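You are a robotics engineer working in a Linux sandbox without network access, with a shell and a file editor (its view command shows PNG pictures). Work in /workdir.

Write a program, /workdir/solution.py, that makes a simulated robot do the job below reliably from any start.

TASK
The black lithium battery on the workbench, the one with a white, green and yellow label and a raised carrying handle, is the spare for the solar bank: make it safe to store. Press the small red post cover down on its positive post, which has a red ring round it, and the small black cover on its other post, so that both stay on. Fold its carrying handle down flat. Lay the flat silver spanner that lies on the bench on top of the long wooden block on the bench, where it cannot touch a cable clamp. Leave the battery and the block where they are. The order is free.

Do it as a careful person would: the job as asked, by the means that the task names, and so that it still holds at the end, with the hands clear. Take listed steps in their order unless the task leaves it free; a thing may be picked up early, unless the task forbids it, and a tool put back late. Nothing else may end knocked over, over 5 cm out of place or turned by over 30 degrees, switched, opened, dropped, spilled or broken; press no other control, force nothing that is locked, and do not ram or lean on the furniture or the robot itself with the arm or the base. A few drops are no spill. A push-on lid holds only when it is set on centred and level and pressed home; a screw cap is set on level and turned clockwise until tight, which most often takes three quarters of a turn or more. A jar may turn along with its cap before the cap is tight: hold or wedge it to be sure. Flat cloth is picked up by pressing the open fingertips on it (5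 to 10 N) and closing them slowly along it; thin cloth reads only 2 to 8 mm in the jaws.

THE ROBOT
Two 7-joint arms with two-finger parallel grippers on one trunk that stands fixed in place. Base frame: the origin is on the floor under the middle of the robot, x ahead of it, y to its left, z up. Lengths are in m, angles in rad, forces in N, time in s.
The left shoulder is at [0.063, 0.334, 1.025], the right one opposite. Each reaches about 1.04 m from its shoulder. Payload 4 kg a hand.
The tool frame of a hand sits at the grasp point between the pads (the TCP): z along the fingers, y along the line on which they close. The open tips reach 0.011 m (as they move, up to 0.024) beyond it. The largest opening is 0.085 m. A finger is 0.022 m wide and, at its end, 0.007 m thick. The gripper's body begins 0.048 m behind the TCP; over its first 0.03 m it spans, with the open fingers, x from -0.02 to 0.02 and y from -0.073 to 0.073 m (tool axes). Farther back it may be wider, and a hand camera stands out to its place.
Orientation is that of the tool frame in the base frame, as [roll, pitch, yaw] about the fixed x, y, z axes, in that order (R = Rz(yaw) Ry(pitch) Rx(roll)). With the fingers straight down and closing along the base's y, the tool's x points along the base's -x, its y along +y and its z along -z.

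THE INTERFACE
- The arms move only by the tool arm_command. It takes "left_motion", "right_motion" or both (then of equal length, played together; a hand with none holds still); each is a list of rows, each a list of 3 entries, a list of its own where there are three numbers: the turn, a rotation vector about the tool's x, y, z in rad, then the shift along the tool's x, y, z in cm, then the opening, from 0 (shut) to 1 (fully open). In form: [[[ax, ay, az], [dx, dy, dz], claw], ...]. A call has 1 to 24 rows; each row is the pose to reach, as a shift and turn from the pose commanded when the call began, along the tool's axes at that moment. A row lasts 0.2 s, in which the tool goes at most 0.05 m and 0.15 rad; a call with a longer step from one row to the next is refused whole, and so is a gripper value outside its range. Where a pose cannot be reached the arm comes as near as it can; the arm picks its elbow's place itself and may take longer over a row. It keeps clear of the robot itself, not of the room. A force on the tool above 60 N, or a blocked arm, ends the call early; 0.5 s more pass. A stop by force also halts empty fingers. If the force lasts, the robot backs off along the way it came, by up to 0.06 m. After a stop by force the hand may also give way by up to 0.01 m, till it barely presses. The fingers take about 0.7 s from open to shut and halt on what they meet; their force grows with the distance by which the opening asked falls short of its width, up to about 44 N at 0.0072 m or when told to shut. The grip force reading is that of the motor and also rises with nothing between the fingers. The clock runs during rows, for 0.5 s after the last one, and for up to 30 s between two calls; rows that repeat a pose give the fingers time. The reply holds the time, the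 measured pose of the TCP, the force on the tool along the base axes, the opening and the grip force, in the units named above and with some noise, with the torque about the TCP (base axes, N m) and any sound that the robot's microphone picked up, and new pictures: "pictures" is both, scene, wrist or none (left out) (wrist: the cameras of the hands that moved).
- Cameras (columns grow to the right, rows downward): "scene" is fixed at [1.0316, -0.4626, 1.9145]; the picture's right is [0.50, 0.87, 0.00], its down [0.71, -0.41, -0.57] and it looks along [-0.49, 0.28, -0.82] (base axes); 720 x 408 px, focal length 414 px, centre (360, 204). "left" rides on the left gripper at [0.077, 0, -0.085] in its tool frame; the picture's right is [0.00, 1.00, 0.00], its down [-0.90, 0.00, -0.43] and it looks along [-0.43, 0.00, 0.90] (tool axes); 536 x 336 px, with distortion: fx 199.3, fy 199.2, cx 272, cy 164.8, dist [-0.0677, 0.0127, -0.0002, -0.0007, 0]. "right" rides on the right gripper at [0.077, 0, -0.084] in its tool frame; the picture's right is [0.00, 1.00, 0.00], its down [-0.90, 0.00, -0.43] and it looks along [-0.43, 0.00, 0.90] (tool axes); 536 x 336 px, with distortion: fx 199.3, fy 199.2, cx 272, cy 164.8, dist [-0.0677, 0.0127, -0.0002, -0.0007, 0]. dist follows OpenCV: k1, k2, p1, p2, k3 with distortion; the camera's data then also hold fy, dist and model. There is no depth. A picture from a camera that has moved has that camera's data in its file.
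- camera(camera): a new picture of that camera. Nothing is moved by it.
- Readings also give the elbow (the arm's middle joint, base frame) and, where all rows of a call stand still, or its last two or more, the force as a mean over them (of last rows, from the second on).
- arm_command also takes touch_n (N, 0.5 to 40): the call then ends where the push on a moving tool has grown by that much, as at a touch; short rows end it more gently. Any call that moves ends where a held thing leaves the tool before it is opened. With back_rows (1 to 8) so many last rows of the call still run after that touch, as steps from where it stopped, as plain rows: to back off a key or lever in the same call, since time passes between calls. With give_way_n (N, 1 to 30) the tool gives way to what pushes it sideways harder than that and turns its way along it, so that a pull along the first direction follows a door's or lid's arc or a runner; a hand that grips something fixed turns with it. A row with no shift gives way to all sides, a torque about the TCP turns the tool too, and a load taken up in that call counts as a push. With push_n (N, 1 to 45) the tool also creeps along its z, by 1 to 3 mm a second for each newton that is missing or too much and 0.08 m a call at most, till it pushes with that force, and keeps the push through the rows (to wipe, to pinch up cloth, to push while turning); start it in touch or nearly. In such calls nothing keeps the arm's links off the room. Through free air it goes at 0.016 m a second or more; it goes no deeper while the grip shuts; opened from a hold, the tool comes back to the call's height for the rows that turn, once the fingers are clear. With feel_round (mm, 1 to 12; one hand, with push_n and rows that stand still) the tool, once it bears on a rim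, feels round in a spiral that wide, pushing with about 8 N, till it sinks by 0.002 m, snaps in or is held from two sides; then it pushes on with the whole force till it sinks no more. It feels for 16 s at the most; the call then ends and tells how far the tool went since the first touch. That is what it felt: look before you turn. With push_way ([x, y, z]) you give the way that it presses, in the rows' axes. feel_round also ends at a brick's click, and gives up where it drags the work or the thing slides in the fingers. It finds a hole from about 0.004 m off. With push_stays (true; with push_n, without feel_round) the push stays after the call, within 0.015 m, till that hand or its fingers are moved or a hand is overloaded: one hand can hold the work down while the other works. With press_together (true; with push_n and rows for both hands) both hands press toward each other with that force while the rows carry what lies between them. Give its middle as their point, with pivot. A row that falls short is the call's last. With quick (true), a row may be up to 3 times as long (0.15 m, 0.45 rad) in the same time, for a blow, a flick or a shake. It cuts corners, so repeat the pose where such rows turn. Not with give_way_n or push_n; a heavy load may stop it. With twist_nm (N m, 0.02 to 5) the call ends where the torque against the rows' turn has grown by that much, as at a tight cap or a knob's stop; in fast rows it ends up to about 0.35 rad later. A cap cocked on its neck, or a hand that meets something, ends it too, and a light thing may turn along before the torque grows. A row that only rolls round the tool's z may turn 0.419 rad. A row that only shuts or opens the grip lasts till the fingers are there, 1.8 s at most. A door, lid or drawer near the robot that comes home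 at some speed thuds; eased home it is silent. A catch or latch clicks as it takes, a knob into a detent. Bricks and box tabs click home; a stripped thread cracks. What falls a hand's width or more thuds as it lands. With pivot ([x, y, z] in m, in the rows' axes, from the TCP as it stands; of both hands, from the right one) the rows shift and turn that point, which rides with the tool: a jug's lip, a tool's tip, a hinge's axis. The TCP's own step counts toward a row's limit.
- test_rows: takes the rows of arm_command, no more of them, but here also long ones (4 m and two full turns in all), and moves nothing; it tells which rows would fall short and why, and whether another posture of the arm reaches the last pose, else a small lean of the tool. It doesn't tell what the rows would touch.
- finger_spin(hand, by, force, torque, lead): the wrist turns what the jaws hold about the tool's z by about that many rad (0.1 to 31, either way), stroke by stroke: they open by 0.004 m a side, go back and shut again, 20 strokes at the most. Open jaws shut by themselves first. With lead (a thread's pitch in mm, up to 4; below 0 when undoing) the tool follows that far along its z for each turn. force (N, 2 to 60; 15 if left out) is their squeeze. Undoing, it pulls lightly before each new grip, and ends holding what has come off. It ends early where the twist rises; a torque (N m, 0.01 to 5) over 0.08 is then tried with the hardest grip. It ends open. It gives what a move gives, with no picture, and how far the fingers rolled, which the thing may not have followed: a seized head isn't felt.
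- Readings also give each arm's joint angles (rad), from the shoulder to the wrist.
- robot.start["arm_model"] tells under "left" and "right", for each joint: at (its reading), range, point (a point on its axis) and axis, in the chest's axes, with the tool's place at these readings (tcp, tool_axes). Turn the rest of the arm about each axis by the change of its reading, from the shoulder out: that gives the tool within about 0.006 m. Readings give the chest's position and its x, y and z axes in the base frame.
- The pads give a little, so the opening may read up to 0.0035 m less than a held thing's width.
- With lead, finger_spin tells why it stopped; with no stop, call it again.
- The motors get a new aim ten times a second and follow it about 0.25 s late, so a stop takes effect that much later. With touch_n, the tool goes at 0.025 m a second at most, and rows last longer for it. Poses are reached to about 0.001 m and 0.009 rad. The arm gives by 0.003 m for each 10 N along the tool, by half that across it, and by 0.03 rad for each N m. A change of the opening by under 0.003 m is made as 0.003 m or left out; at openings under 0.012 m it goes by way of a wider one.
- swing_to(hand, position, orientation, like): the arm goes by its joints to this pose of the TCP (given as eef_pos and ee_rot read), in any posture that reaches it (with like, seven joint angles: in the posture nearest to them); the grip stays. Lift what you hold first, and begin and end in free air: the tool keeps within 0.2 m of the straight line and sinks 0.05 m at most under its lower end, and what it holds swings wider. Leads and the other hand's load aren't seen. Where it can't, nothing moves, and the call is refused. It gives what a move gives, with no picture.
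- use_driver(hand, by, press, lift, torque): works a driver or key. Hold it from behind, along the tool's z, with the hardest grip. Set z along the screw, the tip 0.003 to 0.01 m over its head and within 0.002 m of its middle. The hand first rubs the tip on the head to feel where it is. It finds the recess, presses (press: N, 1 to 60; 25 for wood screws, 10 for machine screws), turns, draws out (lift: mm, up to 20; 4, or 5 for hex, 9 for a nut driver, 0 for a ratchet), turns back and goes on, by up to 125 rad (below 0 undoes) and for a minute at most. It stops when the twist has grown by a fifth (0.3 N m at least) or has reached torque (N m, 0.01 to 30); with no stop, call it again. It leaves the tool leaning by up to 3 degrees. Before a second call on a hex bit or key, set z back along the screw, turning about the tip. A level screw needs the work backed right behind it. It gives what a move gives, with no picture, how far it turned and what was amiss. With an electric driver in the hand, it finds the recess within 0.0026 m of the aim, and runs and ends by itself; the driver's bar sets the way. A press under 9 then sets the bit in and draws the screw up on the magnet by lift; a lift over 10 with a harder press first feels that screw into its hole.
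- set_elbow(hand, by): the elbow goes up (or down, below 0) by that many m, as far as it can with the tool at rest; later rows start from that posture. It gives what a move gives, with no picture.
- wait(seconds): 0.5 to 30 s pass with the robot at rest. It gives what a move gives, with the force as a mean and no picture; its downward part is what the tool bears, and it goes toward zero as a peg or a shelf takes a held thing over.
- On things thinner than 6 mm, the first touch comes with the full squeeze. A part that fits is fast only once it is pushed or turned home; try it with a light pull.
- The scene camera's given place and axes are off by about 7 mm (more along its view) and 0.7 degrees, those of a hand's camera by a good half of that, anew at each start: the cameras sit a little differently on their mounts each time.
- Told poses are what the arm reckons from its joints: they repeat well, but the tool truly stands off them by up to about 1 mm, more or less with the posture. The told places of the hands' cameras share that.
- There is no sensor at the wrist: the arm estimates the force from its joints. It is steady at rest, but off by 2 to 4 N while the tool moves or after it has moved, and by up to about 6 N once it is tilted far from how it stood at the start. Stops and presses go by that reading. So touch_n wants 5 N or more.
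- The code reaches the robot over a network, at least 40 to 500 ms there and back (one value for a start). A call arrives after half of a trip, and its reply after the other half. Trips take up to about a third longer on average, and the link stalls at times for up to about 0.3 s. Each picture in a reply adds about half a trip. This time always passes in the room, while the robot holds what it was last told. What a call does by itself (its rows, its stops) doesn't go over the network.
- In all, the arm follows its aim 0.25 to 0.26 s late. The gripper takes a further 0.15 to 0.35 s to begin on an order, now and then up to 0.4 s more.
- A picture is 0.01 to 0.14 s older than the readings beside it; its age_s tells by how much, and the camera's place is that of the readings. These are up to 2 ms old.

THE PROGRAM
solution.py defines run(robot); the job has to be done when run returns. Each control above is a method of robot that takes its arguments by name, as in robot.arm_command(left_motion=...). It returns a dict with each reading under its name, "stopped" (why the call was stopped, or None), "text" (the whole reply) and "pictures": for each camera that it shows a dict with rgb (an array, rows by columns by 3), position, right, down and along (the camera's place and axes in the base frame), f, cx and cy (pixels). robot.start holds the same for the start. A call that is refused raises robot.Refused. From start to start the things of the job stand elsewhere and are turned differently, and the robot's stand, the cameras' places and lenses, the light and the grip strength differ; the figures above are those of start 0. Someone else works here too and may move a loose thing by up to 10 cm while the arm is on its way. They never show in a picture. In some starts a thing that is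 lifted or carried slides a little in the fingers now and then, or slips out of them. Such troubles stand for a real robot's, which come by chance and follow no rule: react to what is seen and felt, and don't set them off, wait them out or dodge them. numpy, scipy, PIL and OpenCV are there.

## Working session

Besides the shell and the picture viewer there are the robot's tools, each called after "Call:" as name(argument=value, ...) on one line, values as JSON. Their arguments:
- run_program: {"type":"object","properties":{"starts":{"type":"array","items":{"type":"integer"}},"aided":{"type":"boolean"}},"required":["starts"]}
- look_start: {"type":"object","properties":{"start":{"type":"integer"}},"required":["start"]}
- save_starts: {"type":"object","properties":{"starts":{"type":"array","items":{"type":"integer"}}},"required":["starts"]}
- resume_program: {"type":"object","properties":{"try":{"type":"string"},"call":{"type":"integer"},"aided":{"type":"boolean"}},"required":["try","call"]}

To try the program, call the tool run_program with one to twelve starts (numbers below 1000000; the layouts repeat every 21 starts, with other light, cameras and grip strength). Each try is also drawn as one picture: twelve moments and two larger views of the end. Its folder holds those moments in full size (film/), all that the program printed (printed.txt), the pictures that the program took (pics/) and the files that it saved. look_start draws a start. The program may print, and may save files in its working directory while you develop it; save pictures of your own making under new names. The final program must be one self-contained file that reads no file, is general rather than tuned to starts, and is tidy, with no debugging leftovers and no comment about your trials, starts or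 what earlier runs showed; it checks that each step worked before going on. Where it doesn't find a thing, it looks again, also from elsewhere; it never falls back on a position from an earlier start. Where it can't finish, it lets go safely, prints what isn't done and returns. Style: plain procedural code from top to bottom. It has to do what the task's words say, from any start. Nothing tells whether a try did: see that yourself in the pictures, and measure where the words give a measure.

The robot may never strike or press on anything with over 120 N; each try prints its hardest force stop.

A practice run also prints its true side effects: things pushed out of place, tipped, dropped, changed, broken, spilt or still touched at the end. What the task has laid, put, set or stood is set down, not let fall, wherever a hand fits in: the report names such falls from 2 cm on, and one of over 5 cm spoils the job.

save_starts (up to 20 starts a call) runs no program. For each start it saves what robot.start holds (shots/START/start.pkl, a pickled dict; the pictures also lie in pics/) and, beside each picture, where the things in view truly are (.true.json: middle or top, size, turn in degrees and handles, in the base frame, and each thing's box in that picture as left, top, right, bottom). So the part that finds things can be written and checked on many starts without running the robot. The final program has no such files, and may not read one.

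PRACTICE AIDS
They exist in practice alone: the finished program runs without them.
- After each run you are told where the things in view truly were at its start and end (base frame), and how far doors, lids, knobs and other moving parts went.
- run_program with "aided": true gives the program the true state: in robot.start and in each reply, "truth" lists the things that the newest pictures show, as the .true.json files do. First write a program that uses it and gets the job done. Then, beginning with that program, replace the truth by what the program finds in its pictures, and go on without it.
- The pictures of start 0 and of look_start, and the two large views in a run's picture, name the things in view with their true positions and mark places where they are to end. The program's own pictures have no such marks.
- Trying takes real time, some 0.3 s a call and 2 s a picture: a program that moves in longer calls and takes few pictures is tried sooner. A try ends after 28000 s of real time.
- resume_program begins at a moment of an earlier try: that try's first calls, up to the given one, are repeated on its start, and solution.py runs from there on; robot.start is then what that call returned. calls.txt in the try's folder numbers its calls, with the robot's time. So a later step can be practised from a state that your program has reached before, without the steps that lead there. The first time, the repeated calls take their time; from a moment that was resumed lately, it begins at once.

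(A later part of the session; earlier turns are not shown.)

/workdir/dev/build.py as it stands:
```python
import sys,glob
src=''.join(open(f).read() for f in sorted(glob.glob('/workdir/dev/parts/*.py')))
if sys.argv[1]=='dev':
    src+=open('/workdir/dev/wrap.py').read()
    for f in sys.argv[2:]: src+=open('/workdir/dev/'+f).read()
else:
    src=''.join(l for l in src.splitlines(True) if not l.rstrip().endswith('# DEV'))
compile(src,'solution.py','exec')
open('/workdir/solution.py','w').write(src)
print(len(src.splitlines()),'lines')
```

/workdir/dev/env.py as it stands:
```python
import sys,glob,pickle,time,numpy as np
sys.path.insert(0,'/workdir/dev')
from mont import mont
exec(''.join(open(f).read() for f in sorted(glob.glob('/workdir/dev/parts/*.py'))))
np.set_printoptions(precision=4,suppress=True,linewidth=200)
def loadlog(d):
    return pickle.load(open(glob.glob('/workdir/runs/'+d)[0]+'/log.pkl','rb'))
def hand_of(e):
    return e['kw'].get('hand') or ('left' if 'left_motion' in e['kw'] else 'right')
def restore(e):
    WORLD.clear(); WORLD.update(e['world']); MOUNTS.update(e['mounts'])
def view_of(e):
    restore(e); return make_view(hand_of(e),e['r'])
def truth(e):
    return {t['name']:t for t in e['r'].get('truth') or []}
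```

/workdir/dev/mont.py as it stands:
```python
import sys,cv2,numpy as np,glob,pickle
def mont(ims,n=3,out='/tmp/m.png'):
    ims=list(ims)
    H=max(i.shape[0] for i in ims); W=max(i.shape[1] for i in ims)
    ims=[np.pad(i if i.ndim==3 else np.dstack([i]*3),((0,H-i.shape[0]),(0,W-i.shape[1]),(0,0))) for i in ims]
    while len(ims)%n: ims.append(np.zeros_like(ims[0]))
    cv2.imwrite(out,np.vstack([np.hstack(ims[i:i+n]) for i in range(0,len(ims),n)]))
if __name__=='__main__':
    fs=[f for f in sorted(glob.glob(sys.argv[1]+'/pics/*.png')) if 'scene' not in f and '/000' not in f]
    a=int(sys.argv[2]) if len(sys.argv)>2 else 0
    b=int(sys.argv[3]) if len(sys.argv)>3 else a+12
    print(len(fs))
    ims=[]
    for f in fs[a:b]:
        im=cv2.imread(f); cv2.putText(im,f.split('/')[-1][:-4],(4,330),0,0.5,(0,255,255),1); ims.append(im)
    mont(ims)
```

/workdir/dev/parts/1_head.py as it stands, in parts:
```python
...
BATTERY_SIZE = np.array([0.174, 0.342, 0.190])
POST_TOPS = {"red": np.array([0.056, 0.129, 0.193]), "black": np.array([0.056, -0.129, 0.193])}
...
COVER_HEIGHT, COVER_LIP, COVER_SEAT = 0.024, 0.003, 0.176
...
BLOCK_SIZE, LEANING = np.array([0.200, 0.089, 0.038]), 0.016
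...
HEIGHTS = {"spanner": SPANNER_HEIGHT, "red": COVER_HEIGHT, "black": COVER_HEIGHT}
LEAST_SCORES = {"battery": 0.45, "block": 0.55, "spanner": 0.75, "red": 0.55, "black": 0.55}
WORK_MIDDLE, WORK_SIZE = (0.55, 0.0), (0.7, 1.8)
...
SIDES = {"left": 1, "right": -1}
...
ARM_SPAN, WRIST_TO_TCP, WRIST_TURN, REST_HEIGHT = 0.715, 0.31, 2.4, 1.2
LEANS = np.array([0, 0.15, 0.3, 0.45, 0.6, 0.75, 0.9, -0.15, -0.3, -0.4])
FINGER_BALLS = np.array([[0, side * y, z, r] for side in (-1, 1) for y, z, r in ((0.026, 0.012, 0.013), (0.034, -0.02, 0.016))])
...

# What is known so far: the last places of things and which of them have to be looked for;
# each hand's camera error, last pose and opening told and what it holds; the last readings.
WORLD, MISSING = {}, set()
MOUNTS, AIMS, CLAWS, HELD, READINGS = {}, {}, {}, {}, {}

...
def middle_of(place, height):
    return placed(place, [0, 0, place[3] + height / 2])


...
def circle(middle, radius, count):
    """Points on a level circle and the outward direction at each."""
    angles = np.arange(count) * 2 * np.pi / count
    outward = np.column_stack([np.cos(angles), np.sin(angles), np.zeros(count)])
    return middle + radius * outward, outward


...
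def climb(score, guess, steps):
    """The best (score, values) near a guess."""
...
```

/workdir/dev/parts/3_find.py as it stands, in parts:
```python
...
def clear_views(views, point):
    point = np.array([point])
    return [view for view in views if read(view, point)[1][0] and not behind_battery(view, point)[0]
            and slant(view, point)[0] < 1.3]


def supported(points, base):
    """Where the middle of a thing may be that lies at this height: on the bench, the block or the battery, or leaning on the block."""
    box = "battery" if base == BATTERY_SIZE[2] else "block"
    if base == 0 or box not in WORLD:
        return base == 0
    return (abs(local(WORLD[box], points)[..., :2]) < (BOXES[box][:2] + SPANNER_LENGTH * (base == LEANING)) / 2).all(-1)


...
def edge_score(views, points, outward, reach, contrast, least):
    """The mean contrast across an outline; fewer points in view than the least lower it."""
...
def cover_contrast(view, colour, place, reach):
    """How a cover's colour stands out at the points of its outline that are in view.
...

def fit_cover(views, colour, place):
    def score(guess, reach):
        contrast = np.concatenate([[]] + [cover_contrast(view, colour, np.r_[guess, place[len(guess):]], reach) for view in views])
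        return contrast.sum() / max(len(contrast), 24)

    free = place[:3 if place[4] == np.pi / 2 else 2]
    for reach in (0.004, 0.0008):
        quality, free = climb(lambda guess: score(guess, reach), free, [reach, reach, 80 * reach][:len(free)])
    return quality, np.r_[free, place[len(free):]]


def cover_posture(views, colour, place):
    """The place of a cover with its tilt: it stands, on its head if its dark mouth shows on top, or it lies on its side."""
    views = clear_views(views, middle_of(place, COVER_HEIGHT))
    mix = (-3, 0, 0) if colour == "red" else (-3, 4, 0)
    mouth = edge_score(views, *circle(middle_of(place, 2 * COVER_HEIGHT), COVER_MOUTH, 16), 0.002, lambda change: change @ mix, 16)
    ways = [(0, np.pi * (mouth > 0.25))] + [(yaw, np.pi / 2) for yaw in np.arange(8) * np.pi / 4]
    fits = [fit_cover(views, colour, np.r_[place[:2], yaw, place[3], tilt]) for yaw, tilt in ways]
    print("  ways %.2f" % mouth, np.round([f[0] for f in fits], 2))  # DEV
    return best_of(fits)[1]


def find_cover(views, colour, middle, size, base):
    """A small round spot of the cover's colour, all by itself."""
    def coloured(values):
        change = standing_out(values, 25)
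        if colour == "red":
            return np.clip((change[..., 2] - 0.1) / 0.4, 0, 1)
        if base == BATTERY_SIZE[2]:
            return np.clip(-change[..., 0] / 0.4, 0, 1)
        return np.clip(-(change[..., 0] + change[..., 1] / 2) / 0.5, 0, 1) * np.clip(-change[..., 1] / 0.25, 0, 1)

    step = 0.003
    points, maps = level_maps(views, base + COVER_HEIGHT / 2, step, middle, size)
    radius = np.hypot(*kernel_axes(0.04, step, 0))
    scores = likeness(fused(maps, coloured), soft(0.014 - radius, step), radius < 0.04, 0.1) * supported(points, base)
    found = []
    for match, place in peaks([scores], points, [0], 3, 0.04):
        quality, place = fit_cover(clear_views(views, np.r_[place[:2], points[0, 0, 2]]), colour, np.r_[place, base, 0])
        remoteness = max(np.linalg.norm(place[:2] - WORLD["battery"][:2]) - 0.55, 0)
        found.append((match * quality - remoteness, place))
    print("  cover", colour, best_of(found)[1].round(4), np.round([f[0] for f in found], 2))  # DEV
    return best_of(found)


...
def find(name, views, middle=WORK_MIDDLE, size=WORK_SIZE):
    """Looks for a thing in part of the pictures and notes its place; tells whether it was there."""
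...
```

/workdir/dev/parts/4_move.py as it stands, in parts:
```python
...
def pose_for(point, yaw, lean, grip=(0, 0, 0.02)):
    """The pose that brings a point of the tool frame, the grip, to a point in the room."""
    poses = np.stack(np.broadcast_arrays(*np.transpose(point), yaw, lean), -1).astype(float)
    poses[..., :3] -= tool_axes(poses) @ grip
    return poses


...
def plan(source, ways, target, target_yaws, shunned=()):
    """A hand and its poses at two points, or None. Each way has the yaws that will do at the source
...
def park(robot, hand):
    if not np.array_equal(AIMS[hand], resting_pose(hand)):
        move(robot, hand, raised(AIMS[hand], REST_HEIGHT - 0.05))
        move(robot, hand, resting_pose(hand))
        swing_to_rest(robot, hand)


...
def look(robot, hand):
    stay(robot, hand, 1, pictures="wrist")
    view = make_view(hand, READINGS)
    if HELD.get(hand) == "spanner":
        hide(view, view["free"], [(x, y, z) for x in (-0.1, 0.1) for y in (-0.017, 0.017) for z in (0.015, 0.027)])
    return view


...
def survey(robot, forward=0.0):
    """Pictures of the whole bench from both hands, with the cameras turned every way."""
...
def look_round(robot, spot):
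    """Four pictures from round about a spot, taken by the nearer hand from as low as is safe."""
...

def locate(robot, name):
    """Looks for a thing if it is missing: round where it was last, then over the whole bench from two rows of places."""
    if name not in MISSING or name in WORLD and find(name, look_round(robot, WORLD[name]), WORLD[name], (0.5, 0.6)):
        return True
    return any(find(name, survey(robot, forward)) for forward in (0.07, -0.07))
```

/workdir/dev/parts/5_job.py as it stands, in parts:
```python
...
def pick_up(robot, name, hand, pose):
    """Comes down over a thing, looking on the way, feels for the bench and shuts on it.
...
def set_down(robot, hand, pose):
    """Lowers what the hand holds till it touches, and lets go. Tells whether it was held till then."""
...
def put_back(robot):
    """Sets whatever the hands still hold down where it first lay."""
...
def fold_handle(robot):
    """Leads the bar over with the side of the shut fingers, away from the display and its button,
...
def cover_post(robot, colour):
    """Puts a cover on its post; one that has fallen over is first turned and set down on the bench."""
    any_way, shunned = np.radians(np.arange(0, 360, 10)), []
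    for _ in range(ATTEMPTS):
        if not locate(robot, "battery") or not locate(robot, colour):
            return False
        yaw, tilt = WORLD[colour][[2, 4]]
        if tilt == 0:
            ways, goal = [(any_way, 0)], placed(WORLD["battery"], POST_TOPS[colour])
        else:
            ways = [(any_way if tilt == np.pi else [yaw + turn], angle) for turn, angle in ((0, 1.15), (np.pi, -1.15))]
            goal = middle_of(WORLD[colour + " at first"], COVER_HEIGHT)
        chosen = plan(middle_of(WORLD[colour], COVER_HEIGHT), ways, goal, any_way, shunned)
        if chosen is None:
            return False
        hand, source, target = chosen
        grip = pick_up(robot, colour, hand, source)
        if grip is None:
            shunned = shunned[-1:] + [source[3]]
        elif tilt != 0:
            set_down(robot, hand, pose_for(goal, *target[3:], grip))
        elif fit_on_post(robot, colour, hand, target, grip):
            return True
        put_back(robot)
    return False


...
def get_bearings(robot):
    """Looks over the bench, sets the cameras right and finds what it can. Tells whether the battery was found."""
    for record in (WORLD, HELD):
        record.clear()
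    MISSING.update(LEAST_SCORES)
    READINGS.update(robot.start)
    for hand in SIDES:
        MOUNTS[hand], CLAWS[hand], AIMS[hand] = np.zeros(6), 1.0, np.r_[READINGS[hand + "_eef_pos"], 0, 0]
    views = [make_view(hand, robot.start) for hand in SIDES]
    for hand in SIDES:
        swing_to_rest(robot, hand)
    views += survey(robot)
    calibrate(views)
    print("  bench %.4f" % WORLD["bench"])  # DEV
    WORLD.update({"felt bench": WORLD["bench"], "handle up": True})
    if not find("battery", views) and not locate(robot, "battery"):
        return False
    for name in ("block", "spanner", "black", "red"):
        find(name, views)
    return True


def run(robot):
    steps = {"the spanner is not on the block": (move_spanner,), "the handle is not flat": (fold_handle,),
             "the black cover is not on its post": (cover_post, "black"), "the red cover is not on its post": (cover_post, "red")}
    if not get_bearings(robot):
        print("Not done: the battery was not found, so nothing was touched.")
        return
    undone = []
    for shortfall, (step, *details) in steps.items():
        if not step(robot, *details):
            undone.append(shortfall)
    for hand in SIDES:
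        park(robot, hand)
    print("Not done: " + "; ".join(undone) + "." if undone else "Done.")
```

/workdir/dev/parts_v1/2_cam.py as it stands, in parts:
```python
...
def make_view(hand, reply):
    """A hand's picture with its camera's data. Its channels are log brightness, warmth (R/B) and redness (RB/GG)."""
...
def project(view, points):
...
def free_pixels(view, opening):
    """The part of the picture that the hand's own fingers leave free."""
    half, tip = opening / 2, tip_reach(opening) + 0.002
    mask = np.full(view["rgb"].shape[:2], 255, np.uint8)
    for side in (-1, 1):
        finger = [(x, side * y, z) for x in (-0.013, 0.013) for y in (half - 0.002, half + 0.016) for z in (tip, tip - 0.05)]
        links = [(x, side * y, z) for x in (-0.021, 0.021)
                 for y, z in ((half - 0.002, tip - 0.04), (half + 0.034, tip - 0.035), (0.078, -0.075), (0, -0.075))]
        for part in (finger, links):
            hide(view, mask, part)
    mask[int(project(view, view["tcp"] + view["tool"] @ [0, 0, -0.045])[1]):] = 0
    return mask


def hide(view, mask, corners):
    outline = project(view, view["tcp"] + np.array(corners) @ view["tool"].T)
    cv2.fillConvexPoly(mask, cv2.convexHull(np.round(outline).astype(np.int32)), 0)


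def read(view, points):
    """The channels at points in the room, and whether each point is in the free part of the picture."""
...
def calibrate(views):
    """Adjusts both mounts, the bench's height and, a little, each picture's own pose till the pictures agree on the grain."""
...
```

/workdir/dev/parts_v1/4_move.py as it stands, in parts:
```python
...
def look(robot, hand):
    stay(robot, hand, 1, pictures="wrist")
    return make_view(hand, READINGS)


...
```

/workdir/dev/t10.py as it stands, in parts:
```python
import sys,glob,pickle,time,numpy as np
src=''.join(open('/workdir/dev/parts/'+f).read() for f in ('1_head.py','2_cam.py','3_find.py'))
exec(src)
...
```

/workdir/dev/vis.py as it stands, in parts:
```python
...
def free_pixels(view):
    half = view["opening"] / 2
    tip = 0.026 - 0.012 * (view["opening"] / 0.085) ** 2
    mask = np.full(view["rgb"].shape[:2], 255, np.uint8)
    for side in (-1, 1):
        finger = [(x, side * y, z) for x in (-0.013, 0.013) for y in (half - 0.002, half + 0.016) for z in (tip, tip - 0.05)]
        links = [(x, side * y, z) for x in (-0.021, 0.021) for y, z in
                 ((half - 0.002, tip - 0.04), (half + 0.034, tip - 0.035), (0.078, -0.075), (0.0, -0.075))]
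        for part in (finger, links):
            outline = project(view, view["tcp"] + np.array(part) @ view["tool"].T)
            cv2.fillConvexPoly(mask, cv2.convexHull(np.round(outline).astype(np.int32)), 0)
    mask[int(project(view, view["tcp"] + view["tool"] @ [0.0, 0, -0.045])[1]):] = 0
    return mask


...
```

```bash
cd /workdir && cat > dev/t26.py <<'E'
exec(open("/workdir/dev/env.py").read())
import os
P=print; buf=[]
def print(*a): buf.append(' '.join(map(str,a)))
def groups(L,fn):
    G=[]
    for i,e in enumerate(L):
        if e['call']=='arm_command' and e['kw'].get('pictures') and e['stack'][3]==fn:
            if not G or len(G[-1])==(4 if fn=='look_round' else 10): G.append([])
            G[-1].append(i)
    return G
for pat in sys.argv[1:]:
  for d in sorted(glob.glob('/workdir/runs/'+pat)):
    L=loadlog(os.path.basename(d))['log']
    for fn in ('look_round','survey'):
      for g in groups(L,fn):
        if 'move_spanner' in L[g[0]]['stack'] or 'get_bearings' in L[g[0]]['stack']: continue
        V=[view_of(L[i]) for i in g]
        T={}
        for i in g: T.update(truth(L[i]))
        c=np.mean([v['tcp'] for v in V],0)
        for k,t in T.items():
            if 'cover' not in k: continue
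            col=k.split()[0]
            args=(c+[0.03,0,0],(0.5,0.6)) if fn=='look_round' else (WORK_MIDDLE,WORK_SIZE)
            out=[]
            for base in (0,BLOCK_SIZE[2],BATTERY_SIZE[2]):
                s,p=find_cover(V,col,*args,base)
                s*=supported(middle_of(p,0),base)
                out.append('%.2f(%d)'%(s,1000*np.linalg.norm(p[:2]-t['centre'][:2])))
            P(d[-11:],fn,g[0],col,np.round(t['centre'],2),'tilt',round(t['tilt']),'mid',c[:2].round(2),*out)
E
python3 dev/t26.py '010_*' '011_*' '012_*' 2>&1 | cut -c1-200
```

```text
Traceback (most recent call last):
  File "/workdir/dev/t26.py", line 28, in <module>
    s,p=find_cover(V,col,*args,base)
        ~~~~~~~~~~^^^^^^^^^^^^^^^^^^
  File "<string>", line 481, in find_cover
  File "<string>", line 304, in level_maps
  File "<string>", line 286, in behind_battery
KeyError: 'battery'
```

```bash
cd /workdir && python3 - <<'E'
import re
s=open('dev/t26.py').read()
s=s.replace("if 'move_spanner' in L[g[0]]['stack'] or 'get_bearings' in L[g[0]]['stack']: continue","if 'battery' not in L[g[0]]['world'] or 'move_spanner' in L[g[0]]['stack'] or 'get_bearings' in L[g[0]]['stack']: continue")
open('dev/t26.py','w').write(s)
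E
python3 dev/t26.py '010_*' '011_*' '012_*' 2>&1 | cut -c1-200
```

```text
010_start38 look_round 176 red [0.51 0.46 1.01] tilt 0 mid [0.38 0.79] 0.35(180) -0.00(353) 0.00(135)
010_start38 survey 180 red [0.51 0.46 1.01] tilt 0 mid [0.57 0.  ] 0.35(632) -0.08(742) 0.32(4)
010_start38 survey 180 black [0.44 0.34 1.02] tilt 0 mid [0.57 0.  ] 0.55(761) -0.04(607) 1.30(1)
010_start38 survey 210 red [0.51 0.46 1.01] tilt 0 mid [0.43 0.  ] 0.32(182) -0.08(742) 0.38(2)
010_start38 survey 210 black [0.44 0.34 1.02] tilt 0 mid [0.43 0.  ] 0.69(433) -0.03(620) 0.57(1)
011_start23 look_round 113 black [0.53 0.34 0.83] tilt 0 mid [0.49 0.31] 0.64(0) 0.00(426) 0.41(322)
011_start23 look_round 130 black [0.53 0.34 0.83] tilt 0 mid [0.5  0.34] 0.61(0) -0.00(390) 0.24(284)
011_start33 look_round 78 black [0.43 0.25 0.83] tilt 0 mid [0.4  0.25] 0.85(1) 0.00(390) 0.38(286)
011_start33 look_round 78 red [ 0.44 -0.32  0.83] tilt 0 mid [0.4  0.25] 0.29(495) 0.00(375) 0.12(315)
012_start22 look_round 55 black [0.63 0.45 0.83] tilt 91 mid [0.59 0.46] 0.79(0) 0.00(392) 0.72(164)
012_start22 look_round 95 red [ 0.64 -0.12  0.83] tilt 91 mid [ 0.59 -0.12] 0.89(0) -0.07(288) 0.15(204)
012_start22 look_round 95 black [0.63 0.45 0.83] tilt 91 mid [ 0.59 -0.12] 0.33(734) -0.04(834) 0.69(351)
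012_start24 look_round 50 black [0.57 0.45 0.83] tilt 91 mid [0.53 0.45] 0.69(2) -0.00(397) 0.59(208)
012_start24 look_round 88 black [0.58 0.45 0.83] tilt 180 mid [0.53 0.45] 0.61(1) -0.00(399) 0.24(224)
012_start24 look_round 125 red [ 0.59 -0.12  0.83] tilt 91 mid [ 0.54 -0.13] 0.82(0) 0.00(285) 0.04(145)
012_start24 look_round 125 black [0.58 0.45 0.83] tilt 180 mid [ 0.54 -0.13] 0.30(731) -0.00(858) 0.52(395)
012_start24 look_round 161 red [ 0.59 -0.12  0.83] tilt 180 mid [ 0.55 -0.13] 0.61(1) -0.01(299) 0.05(145)
012_start24 look_round 161 black [0.58 0.45 0.83] tilt 180 mid [ 0.55 -0.13] 0.31(731) 0.00(843) 0.55(395)
```

```bash
cd /workdir && cat > dev/t27.py <<'E'
exec(open("/workdir/dev/t26.py").read().split("for pat in")[0])
L=loadlog('010_start38')['log']
ims=[]
for g in groups(L,'survey')[1:]:
    V=[view_of(L[i]) for i in g]
    for base in (0,BATTERY_SIZE[2]):
        s,p=find_cover(V,'black',WORK_MIDDLE,WORK_SIZE,base)
        P(g[0],base,s,p)
        pt=middle_of(p,COVER_HEIGHT)
        for v in clear_views(V,pt)[:4]:
            u=project(v,pt); im=cv2.getRectSubPix(v['rgb'][...,::-1].copy(),(70,70),tuple(map(float,u)))
            im=cv2.resize((255*(im/255.)**0.7).astype(np.uint8),None,fx=4,fy=4,interpolation=cv2.INTER_CUBIC)
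            cv2.putText(im,'%d %.2f %.2f'%(g[0],base,s),(4,16),0,0.5,(0,255,255),1); ims.append(im)
mont(ims,5)
E
python3 dev/t27.py
```

```text
180 0 0.5467033292620037 [ 0.8687 -0.29    0.      0.      0.    ]
180 0.19 1.2993555227832652 [0.4369 0.3342 0.     0.19   0.    ]
210 0 0.6874091789654054 [0.8533 0.2178 0.     0.     0.    ]
210 0.19 0.5689490470376715 [0.4343 0.3349 0.     0.19   0.    ]
```

View /tmp/m.png

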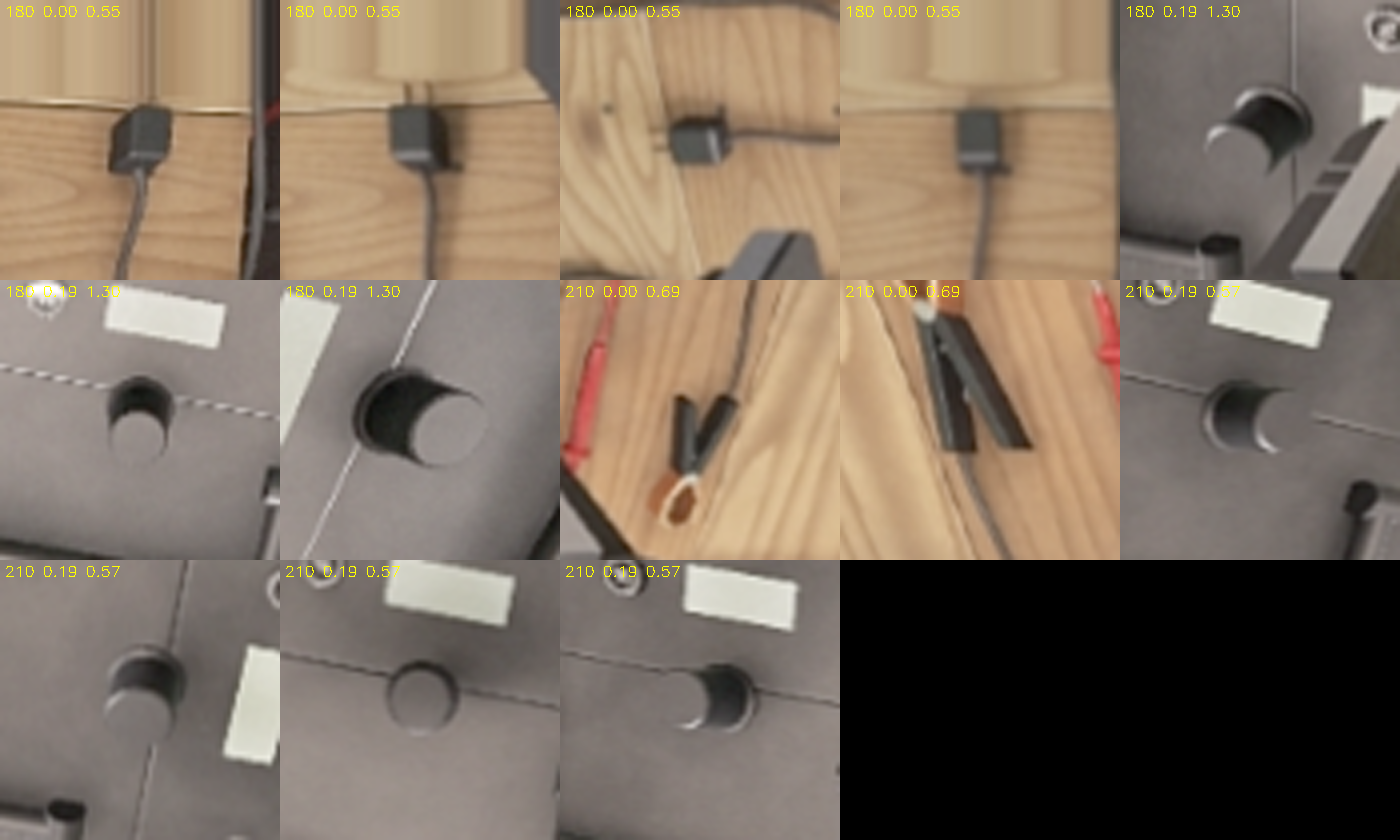

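```bash
cd /workdir && python3 - <<'E'
def sub(f,a,b):
    s=open('dev/parts/'+f).read(); assert s.count(a)==1,(f,a,s.count(a)); open('dev/parts/'+f,'w').write(s.replace(a,b))
sub('1_head.py','''# What is known so far: the last places of things and which of them have to be looked for;
# each hand's camera error, last pose and opening told and what it holds; the last readings.
WORLD, MISSING = {}, set()
''','''# What is known so far: the last places of things, which of them have to be looked for and how the bench looked at first;
# each hand's camera error, last pose and opening told and what it holds; the last readings.
WORLD, MISSING, FIRST_VIEWS = {}, set(), []
''')
sub('1_head.py','0.75, 0.9, -0.15','0.75, 0.9, 1.05, -0.15')
sub('1_head.py','"red": 0.55, "black": 0.55}','"red": 0.45, "black": 0.45}')
sub('3_find.py','''def fit_cover(views, colour, place):
    def score(guess, reach):
        contrast = np.concatenate([[]] + [cover_contrast(view, colour, np.r_[guess, place[len(guess):]], reach) for view in views])
        return contrast.sum() / max(len(contrast), 24)

    free = place[:3 if place[4] == np.pi / 2 else 2]
    for reach in (0.004, 0.0008):
        quality, free = climb(lambda guess: score(guess, reach), free, [reach, reach, 80 * reach][:len(free)])
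    return quality, np.r_[free, place[len(free):]]
''','''def cover_score(views, colour, place, reach):
    contrast = np.concatenate([[]] + [cover_contrast(view, colour, place, reach) for view in views])
    return contrast.sum() / max(len(contrast), 24)


def fit_cover(views, colour, place):
    free, fixed = np.split(place, [3 if place[4] == np.pi / 2 else 2])
    for reach in (0.004, 0.0008):
        quality, free = climb(lambda guess: cover_score(views, colour, np.r_[guess, fixed], reach),
                              free, [reach, reach, 80 * reach][:len(free)])
    return quality, np.r_[free, fixed]
''')
sub('3_find.py','''    """A small round spot of the cover's colour, all by itself."""''','''    """A small round spot of the cover's colour, all by itself. What was there while the cover lay elsewhere doesn't count."""''')
sub('3_find.py','''        quality, place = fit_cover(clear_views(views, np.r_[place[:2], points[0, 0, 2]]), colour, np.r_[place, base, 0])
''','''        spot = np.r_[place[:2], points[0, 0, 2]]
        quality, place = fit_cover(clear_views(views, spot), colour, np.r_[place, base, 0])
        if colour in WORLD and np.linalg.norm(place[:2] - WORLD[colour + " at first"][:2]) > 0.04:
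            quality -= max(cover_score(clear_views(FIRST_VIEWS, spot), colour, place, 0.003), 0)
''')
sub('4_move.py','''def locate(robot, name):
    """Looks for a thing if it is missing: round where it was last, then over the whole bench from two rows of places."""
    if name not in MISSING or name in WORLD and find(name, look_round(robot, WORLD[name]), WORLD[name], (0.5, 0.6)):
        return True
    return any(find(name, survey(robot, forward)) for forward in (0.07, -0.07))
''','''def found_nearby(robot, name):
    """Looks for a thing round where it was last, and at how it lies if it is a cover."""
    MISSING.add(name)
    views = look_round(robot, WORLD[name])
    if find(name, views, WORLD[name], (0.5, 0.6)) and name in POST_TOPS:
        WORLD[name] = cover_posture(views, name, WORLD[name])
    return name not in MISSING


def locate(robot, name):
    """Looks for a thing if it is missing: nearby, then over the whole bench from two rows of places."""
    if name not in MISSING or name in WORLD and found_nearby(robot, name):
        return True
    return any(find(name, survey(robot, forward)) and found_nearby(robot, name) for forward in (0.07, -0.07))
''')
sub('4_move.py','''    view = make_view(hand, READINGS)
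    if HELD.get(hand) == "spanner":
        hide(view, view["free"], [(x, y, z) for x in (-0.1, 0.1) for y in (-0.017, 0.017) for z in (0.015, 0.027)])
    return view
''','''    return make_view(hand, READINGS)
''')
sub('2_cam.py','''            hide(view, mask, part)
''','''            outline = project(view, view["tcp"] + np.array(part) @ view["tool"].T)
            cv2.fillConvexPoly(mask, cv2.convexHull(np.round(outline).astype(np.int32)), 0)
''')
sub('2_cam.py','''def hide(view, mask, corners):
    outline = project(view, view["tcp"] + np.array(corners) @ view["tool"].T)
    cv2.fillConvexPoly(mask, cv2.convexHull(np.round(outline).astype(np.int32)), 0)


''','')
sub('5_job.py','((0, 1.15), (np.pi, -1.15))','((0, 1.05), (np.pi, -1.05))')
sub('5_job.py','''    calibrate(views)
''','''    calibrate(views)
    FIRST_VIEWS[:] = views
''')
E
cat > dev/t26.py <<'E'
exec(open("/workdir/dev/env.py").read())
import os
P=print; buf=[]
def print(*a): buf.append(' '.join(map(str,a)))
def groups(L,fn):
    G=[]
    for i,e in enumerate(L):
        if e['call']=='arm_command' and e['kw'].get('pictures') and e['stack'][3]==fn:
            if not G or len(G[-1])==(4 if fn=='look_round' else 10): G.append([])
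            G[-1].append(i)
    return G
for pat in sys.argv[1:]:
  for d in sorted(glob.glob('/workdir/runs/'+pat)):
    L=loadlog(os.path.basename(d))['log']
    FIRST_VIEWS[:]=[view_of(L[i]) for i in groups(L,'survey')[0]]
    T0={}
    for i in groups(L,'survey')[0]: T0.update(truth(L[i]))
    for fn in ('look_round','survey'):
      for g in groups(L,fn):
        if 'battery' not in L[g[0]]['world'] or 'get_bearings' in L[g[0]]['stack']: continue
        V=[view_of(L[i]) for i in g]
        T={}
        for i in g: T.update(truth(L[i]))
        c=np.mean([v['tcp'] for v in V],0)
        for col in ('red','black'):
            k=col+' post cover'; t=T.get(k,T0[k])
            WORLD[col+' at first']=np.array(T0[k]['centre'])
            args=(c+[0.03,0,0],(0.5,0.6)) if fn=='look_round' else (WORK_MIDDLE,WORK_SIZE)
            out=[]
            for base in (0,BLOCK_SIZE[2],BATTERY_SIZE[2]):
                s,p=find_cover(V,col,*args,base)
                s*=supported(middle_of(p,0),base)
                out.append('%.2f(%d)'%(s,1000*np.linalg.norm(p[:2]-t['centre'][:2])))
            w=''
            if fn=='look_round' and find(col,V,*args): w=cover_posture(V,col,WORLD[col])[2:].round(2)
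            P(d[-11:],fn[:4],g[0],col,np.round(t['centre'],2),'tilt',round(t['tilt']),*out,w)
E
python3 dev/t26.py '010_*' '011_*' '012_*' 2>&1 | cut -c1-200
```

```text
010_start23 look 72 red [ 0.59 -0.12  0.83] tilt 0 1.10(0) 0.01(141) 0.04(147) [0. 0. 0.]
010_start23 look 72 black [0.58 0.45 0.83] tilt 0 0.24(871) 0.21(839) 0.40(384) 
010_start23 surv 85 red [ 0.59 -0.12  0.83] tilt 0 0.97(0) 0.01(142) 0.00(215) 
010_start23 surv 85 black [0.58 0.45 0.83] tilt 0 0.72(0) 0.12(714) 0.16(227) 
010_start30 look 59 red [ 0.54 -0.02  0.83] tilt 0 1.01(0) -0.13(339) 0.00(163) [0. 0. 0.]
010_start30 look 59 black [0.53 0.55 0.83] tilt 0 -0.00(691) -0.00(916) 0.00(434) 
010_start30 look 78 red [ 0.54 -0.02  0.83] tilt 0 0.98(0) -0.13(342) 0.00(161) [0. 0. 0.]
010_start30 look 78 black [0.53 0.55 0.83] tilt 0 0.08(785) -0.00(976) 0.00(431) 
010_start30 look 110 red [ 0.54 -0.02  0.83] tilt 0 1.02(0) -0.12(336) 0.11(227) [0. 0. 0.]
010_start30 look 110 black [0.53 0.55 0.83] tilt 0 0.04(643) -0.00(889) 0.04(389) 
010_start30 surv 117 red [ 0.54 -0.02  0.83] tilt 0 0.89(1) -0.00(320) 0.14(255) 
010_start30 surv 117 black [0.53 0.55 0.83] tilt 0 0.76(2) -0.00(1034) 0.47(342) 
010_start38 look 63 red [0.49 0.13 0.83] tilt 0 1.13(2) -0.00(347) 0.00(159) [0. 0. 0.]
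010_start38 look 63 black [0.48 0.7  0.83] tilt 0 0.04(670) -0.08(974) 0.37(463) 
010_start38 look 93 red [0.51 0.46 1.01] tilt 0 1.05(334) 0.00(557) 0.48(12) [0. 0. 0.]
010_start38 look 93 black [0.44 0.34 1.02] tilt 0 0.14(180) -0.00(412) 0.54(6) [0.   0.19 0.  ]
010_start38 look 176 red [0.51 0.46 1.01] tilt 0 0.07(482) 0.00(353) 0.00(135) 
010_start38 look 176 black [0.48 0.7  0.83] tilt 0 0.21(189) -0.00(385) 0.00(178) 
010_start38 surv 180 red [0.51 0.46 1.01] tilt 0 0.35(632) -0.08(742) 0.32(4) 
010_start38 surv 180 black [0.44 0.34 1.02] tilt 0 0.09(440) -0.04(607) 1.30(1) 
010_start38 surv 210 red [0.51 0.46 1.01] tilt 0 0.07(483) -0.08(742) 0.38(2) 
010_start38 surv 210 black [0.44 0.34 1.02] tilt 0 0.09(433) -0.03(620) 0.54(1) 
010_start39 look 64 red [ 0.64 -0.12  0.83] tilt 0 1.01(1) 0.00(237) 0.09(208) [0. 0. 0.]
010_start39 look 64 black [0.63 0.45 0.83] tilt 0 0.16(634) 0.09(761) 0.44(371) 
010_start39 surv 77 red [ 0.64 -0.12  0.83] tilt 0 1.08(1) 0.00(247) 0.00(326) 
010_start39 surv 77 black [0.63 0.45 0.83] tilt 0 0.94(0) 0.08(769) 0.18(367) 
010_start39 surv 107 red [ 0.64 -0.12  0.83] tilt 0 1.14(1) 0.00(260) 0.00(172) 
010_start39 surv 107 black [0.63 0.45 0.83] tilt 0 1.11(0) 0.13(768) 0.17(187) 
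011_start22 look 42 red [ 0.64 -0.12  0.83] tilt 0 1.09(0) -0.07(286) 0.00(175) [0. 0. 0.]
011_start22 look 42 black [0.63 0.45 0.83] tilt 0 -0.02(566) -0.00(824) 0.00(417) 
011_start22 look 72 red [ 0.64 -0.12  0.83] tilt 0 1.28(0) -0.00(236) -0.00(603) [0.   0.   3.14]
011_start22 look 72 black [0.63 0.45 0.83] tilt 0 -0.06(727) 0.00(856) -0.00(1126) 
011_start23 look 47 red [ 0.59 -0.12  0.83] tilt 0 0.97(0) 0.00(154) -0.00(479) [0. 0. 0.]
011_start23 look 47 black [0.58 0.45 0.83] tilt 0 0.07(632) -0.00(742) -0.00(1018) 
011_start23 look 75 red [ 0.59 -0.12  0.83] tilt 0 0.98(0) 0.00(254) -0.00(479) [0. 0. 0.]
011_start23 look 75 black [0.58 0.45 0.83] tilt 0 0.07(632) 0.08(846) -0.00(1018) 
011_start23 look 113 red [ 0.59 -0.12  0.83] tilt 0 0.00(754) -0.00(349) 0.05(204) 
011_start23 look 113 black [0.53 0.34 0.83] tilt 0 0.64(0) 0.00(426) 0.26(322) [0. 0. 0.]
011_start23 look 130 red [ 0.59 -0.12  0.83] tilt 0 -0.01(763) -0.00(349) 0.12(223) 
011_start23 look 130 black [0.53 0.34 0.83] tilt 0 0.61(0) -0.00(390) 0.22(119) [0. 0. 0.]
011_start30 look 44 red [ 0.54 -0.02  0.83] tilt 0 0.93(1) -0.00(307) -0.00(544) [0.   0.   3.14]
011_start30 look 44 black [0.53 0.55 0.83] tilt 0 -0.02(725) -0.25(1074) -0.00(1064) 
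011_start30 look 74 red [ 0.54 -0.02  0.83] tilt 0 0.04(280) -0.13(343) -0.00(675) 
011_start30 look 74 black [0.53 0.55 0.83] tilt 0 -0.03(732) -0.09(926) -0.00(1224) 
011_start33 look 49 red [ 0.44 -0.32  0.83] tilt 0 -0.01(235) -0.00(251) -0.00(617) 
011_start33 look 49 black [0.43 0.25 0.83] tilt 0 0.14(667) -0.05(846) -0.00(1147) 
011_start33 look 78 red [ 0.44 -0.32  0.83] tilt 0 0.02(848) 0.00(375) 0.12(315) 
011_start33 look 78 black [0.43 0.25 0.83] tilt 0 0.85(1) 0.00(390) 0.33(286) [0. 0. 0.]
011_start38 look 47 red [0.49 0.13 0.83] tilt 0 0.04(281) -0.08(408) -0.00(661) 
011_start38 look 47 black [0.48 0.7  0.83] tilt 0 0.05(844) -0.05(980) -0.00(1219) 
011_start39 look 47 red [ 0.64 -0.12  0.83] tilt 0 1.05(1) 0.00(238) -0.00(567) [0. 0. 0.]
011_start39 look 47 black [0.63 0.45 0.83] tilt 0 -0.05(723) 0.11(782) -0.00(1083) 
012_start22 look 55 red [ 0.64 -0.12  0.83] tilt 0 0.10(849) 0.00(390) 0.04(494) 
012_start22 look 55 black [0.63 0.45 0.83] tilt 91 0.79(0) -0.00(392) 0.72(164) [2.64 0.   1.57]
012_start22 look 95 red [ 0.64 -0.12  0.83] tilt 91 0.89(0) -0.07(288) 0.12(204) [3.49 0.   1.57]
012_start22 look 95 black [0.63 0.45 0.83] tilt 91 0.08(642) -0.04(834) 0.53(351) [0.   0.19 0.  ]
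012_start24 look 50 red [ 0.59 -0.12  0.83] tilt 0 0.04(322) 0.00(385) 0.00(444) 
012_start24 look 50 black [0.57 0.45 0.83] tilt 91 0.69(2) -0.00(397) 0.59(208) [3.31 0.   1.57]
012_start24 look 88 red [ 0.59 -0.12  0.83] tilt 0 0.06(317) -0.00(384) 0.01(389) 
012_start24 look 88 black [0.58 0.45 0.83] tilt 180 0.61(1) -0.00(399) 0.10(190) [0.   0.   3.14]
012_start24 look 125 red [ 0.59 -0.12  0.83] tilt 91 0.82(0) 0.00(240) 0.04(145) [3.48 0.   1.57]
012_start24 look 125 black [0.58 0.45 0.83] tilt 180 0.00(569) -0.00(858) 0.43(395) 
012_start24 look 161 red [ 0.59 -0.12  0.83] tilt 180 0.61(1) -0.01(299) 0.04(145) [0.   0.   3.14]
012_start24 look 161 black [0.58 0.45 0.83] tilt 180 0.00(575) -0.00(843) 0.47(395) [2.21 0.19 1.57]
```

```bash
cd /workdir && cat > dev/t28.py <<'E'
exec(open("/workdir/dev/t26.py").read().split("for pat in")[0])
S=[]
for d in sorted(glob.glob('/workdir/runs/01[012]_*')):
    L=loadlog(os.path.basename(d))['log']
    for g in groups(L,'look_round'):
        V=[view_of(L[i]) for i in g]
        T={}
        for i in g: T.update(truth(L[i]))
        c=np.mean([v['tcp'] for v in V],0)
        for col in ('red','black'):
            t=T.get(col+' post cover')
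            if t is None or t['centre'][2]>0.9 or 45<t['tilt']<135: continue
            W=clear_views(V,t['centre'])
            if not W: continue
            q,p=fit_cover(W,col,np.r_[t['centre'][:2],0,0,0])
            S.append(dict(run=d[-11:],i=g[0],V=W,world=dict(WORLD),mounts=dict(MOUNTS),col=col,t=t,p=p,off=np.linalg.norm(c[:2]+[0.03,0]-t['centre'][:2])))
pickle.dump(S,open('/tmp/sets2.pkl','wb'))
ims=[]
for o in S:
    WORLD.update(o['world']); MOUNTS.update(o['mounts'])
    mix = (-3, 0, 0) if o['col'] == "red" else (-3, 4, 0)
    m=[edge_score(o['V'], *circle(middle_of(o['p'], 2 * COVER_HEIGHT), r, 16), e, lambda change: change @ mix, 16) for r,e in ((0.0087,0.002),(0.0075,0.002),(0.007,0.0025),(0.006,0.003))]
    P(o['run'],o['i'],o['col'],round(o['t']['tilt']),len(o['V']),'%.2f'%o['off'],np.round(m,2))
    if o['t']['tilt']>135 or m[0]>0.2:
        for v in (o['V']*4)[:4]:
            u=project(v,o['t']['centre']); im=cv2.getRectSubPix(v['rgb'][...,::-1].copy(),(36,36),tuple(map(float,u)))
            im=cv2.resize((255*(im/255.)**0.7).astype(np.uint8),None,fx=5,fy=5,interpolation=cv2.INTER_CUBIC)
            cv2.putText(im,'%d %.2f'%(o['t']['tilt'],m[0]),(4,16),0,0.5,(0,255,255),1); ims.append(im)
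mont(ims,8)
E
python3 dev/t28.py
```

```text
010_start23 72 red 0 3 0.16 [0.17 0.13 0.13 0.1 ]
010_start30 59 red 0 4 0.20 [0.22 0.19 0.2  0.17]
010_start30 78 red 0 4 0.19 [0.16 0.15 0.16 0.14]
010_start30 110 red 0 1 0.17 [0.17 0.13 0.14 0.13]
010_start38 63 red 0 4 0.20 [0.06 0.07 0.07 0.06]
010_start39 64 red 0 3 0.08 [-0.31 -0.15 -0.15 -0.12]
011_start22 42 red 0 4 0.10 [0.03 0.05 0.05 0.04]
011_start22 72 red 0 3 0.31 [0.28 0.19 0.19 0.14]
011_start23 47 red 0 2 0.21 [0.1  0.08 0.09 0.07]
011_start23 75 red 0 2 0.21 [0.1  0.1  0.11 0.1 ]
011_start23 113 black 0 2 0.04 [-0.43 -0.42 -0.45 -0.42]
011_start23 130 black 0 2 0.00 [-0.4  -0.4  -0.43 -0.38]
011_start30 44 red 0 4 0.24 [0.25 0.23 0.23 0.2 ]
011_start30 74 red 0 2 0.42 [0.3  0.27 0.28 0.24]
011_start33 49 red 0 2 0.33 [0.22 0.13 0.13 0.09]
011_start33 78 red 0 1 0.57 [0.14 0.13 0.12 0.09]
011_start33 78 black 0 4 0.00 [-0.66 -0.5  -0.51 -0.4 ]
011_start38 47 red 0 1 0.43 [-0.06  0.01  0.02  0.02]
011_start39 47 red 0 4 0.26 [0.12 0.08 0.08 0.05]
012_start24 88 black 180 4 0.01 [0.81 0.69 0.59 0.27]
012_start24 161 red 180 4 0.01 [0.96 0.89 0.86 0.67]
```

View /tmp/m.png

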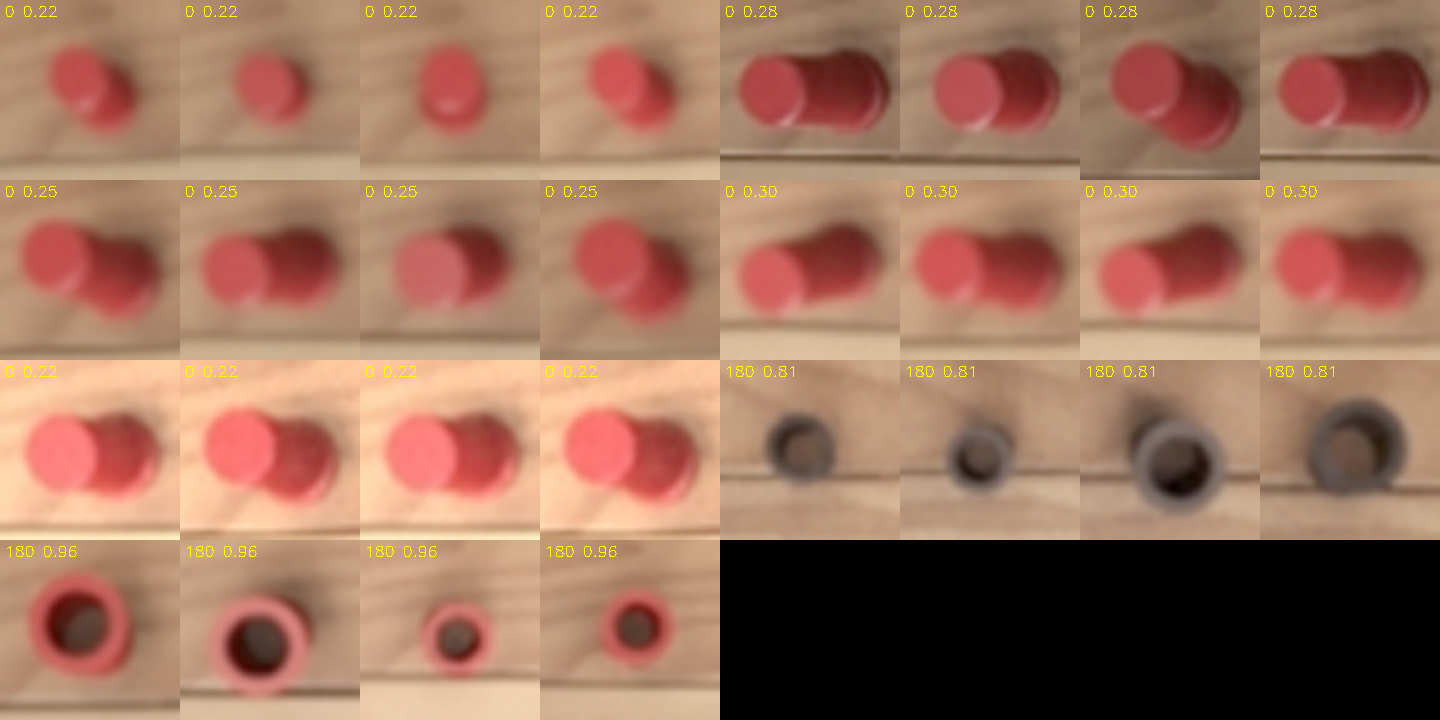

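```bash
cd /workdir && cat > dev/sub.py <<'E'
def sub(f,a,b):
    s=open('/workdir/dev/parts/'+f).read(); assert s.count(a)==1,(f,a,s.count(a)); open('/workdir/dev/parts/'+f,'w').write(s.replace(a,b))
E
python3 - <<'E'
exec(open('/workdir/dev/sub.py').read())
sub('3_find.py','mouth > 0.25','mouth > 0.5')
sub('1_head.py','"red": 0.45, "black": 0.45}','"red": 0.5, "black": 0.5}')
sub('5_job.py','''    for shortfall, (step, *details) in steps.items():
        if not step(robot, *details):
            undone.append(shortfall)
''','''    for shortfall, (step, *details) in steps.items():
        try:
            done = step(robot, *details)
        except robot.Refused:
            done = False
            put_back(robot)
        if not done:
            undone.append(shortfall)
''')
E
cat > dev/exp2.py <<'E'


# EXPERIMENT: tip the covers over on purpose, then do the job
def _tip(robot, colour, yaws):
    first = WORLD[colour + " at first"]
    chosen = plan(middle_of(WORLD[colour], COVER_HEIGHT), [(yaws, 1.2)], middle_of(first, COVER_HEIGHT), _YAWS)
    if chosen is None: print("no plan"); return None
    hand, source, target = chosen
    grip = pick_up(robot, colour, hand, source)
    if grip is None: print("no grip"); return None
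    set_down(robot, hand, pose_for(middle_of(first, COVER_HEIGHT), *target[3:], grip))
    return target[3]
def _run(robot):
    global _YAWS
    get_bearings(robot)
    rng = np.random.default_rng(int(WORLD["battery"][1] * 1e4) % 1000)
    fold_handle(robot)
    for k, colour in enumerate(rng.permutation(["black", "red"]).tolist()):
        _YAWS = rng.uniform(-1.7, 1.7) + np.radians(np.arange(-20, 21, 10))
        yaw = _tip(robot, colour, np.radians(np.arange(0, 360, 10)))
        if k and yaw is not None:
            locate(robot, colour)
            _YAWS = np.radians(np.arange(0, 360, 10))
            _tip(robot, colour, [WORLD[colour][2] + np.pi])
        locate(robot, colour)
        print(colour, WORLD[colour].round(2), [(t["centre"], t["tilt"]) for t in READINGS["truth"] if colour + " post" in t["name"]])
        print(colour, cover_post(robot, colour))
    for hand in SIDES:
        park(robot, hand)
E
python3 dev/build.py dev exp2.py
```

```text
1215 lines
```

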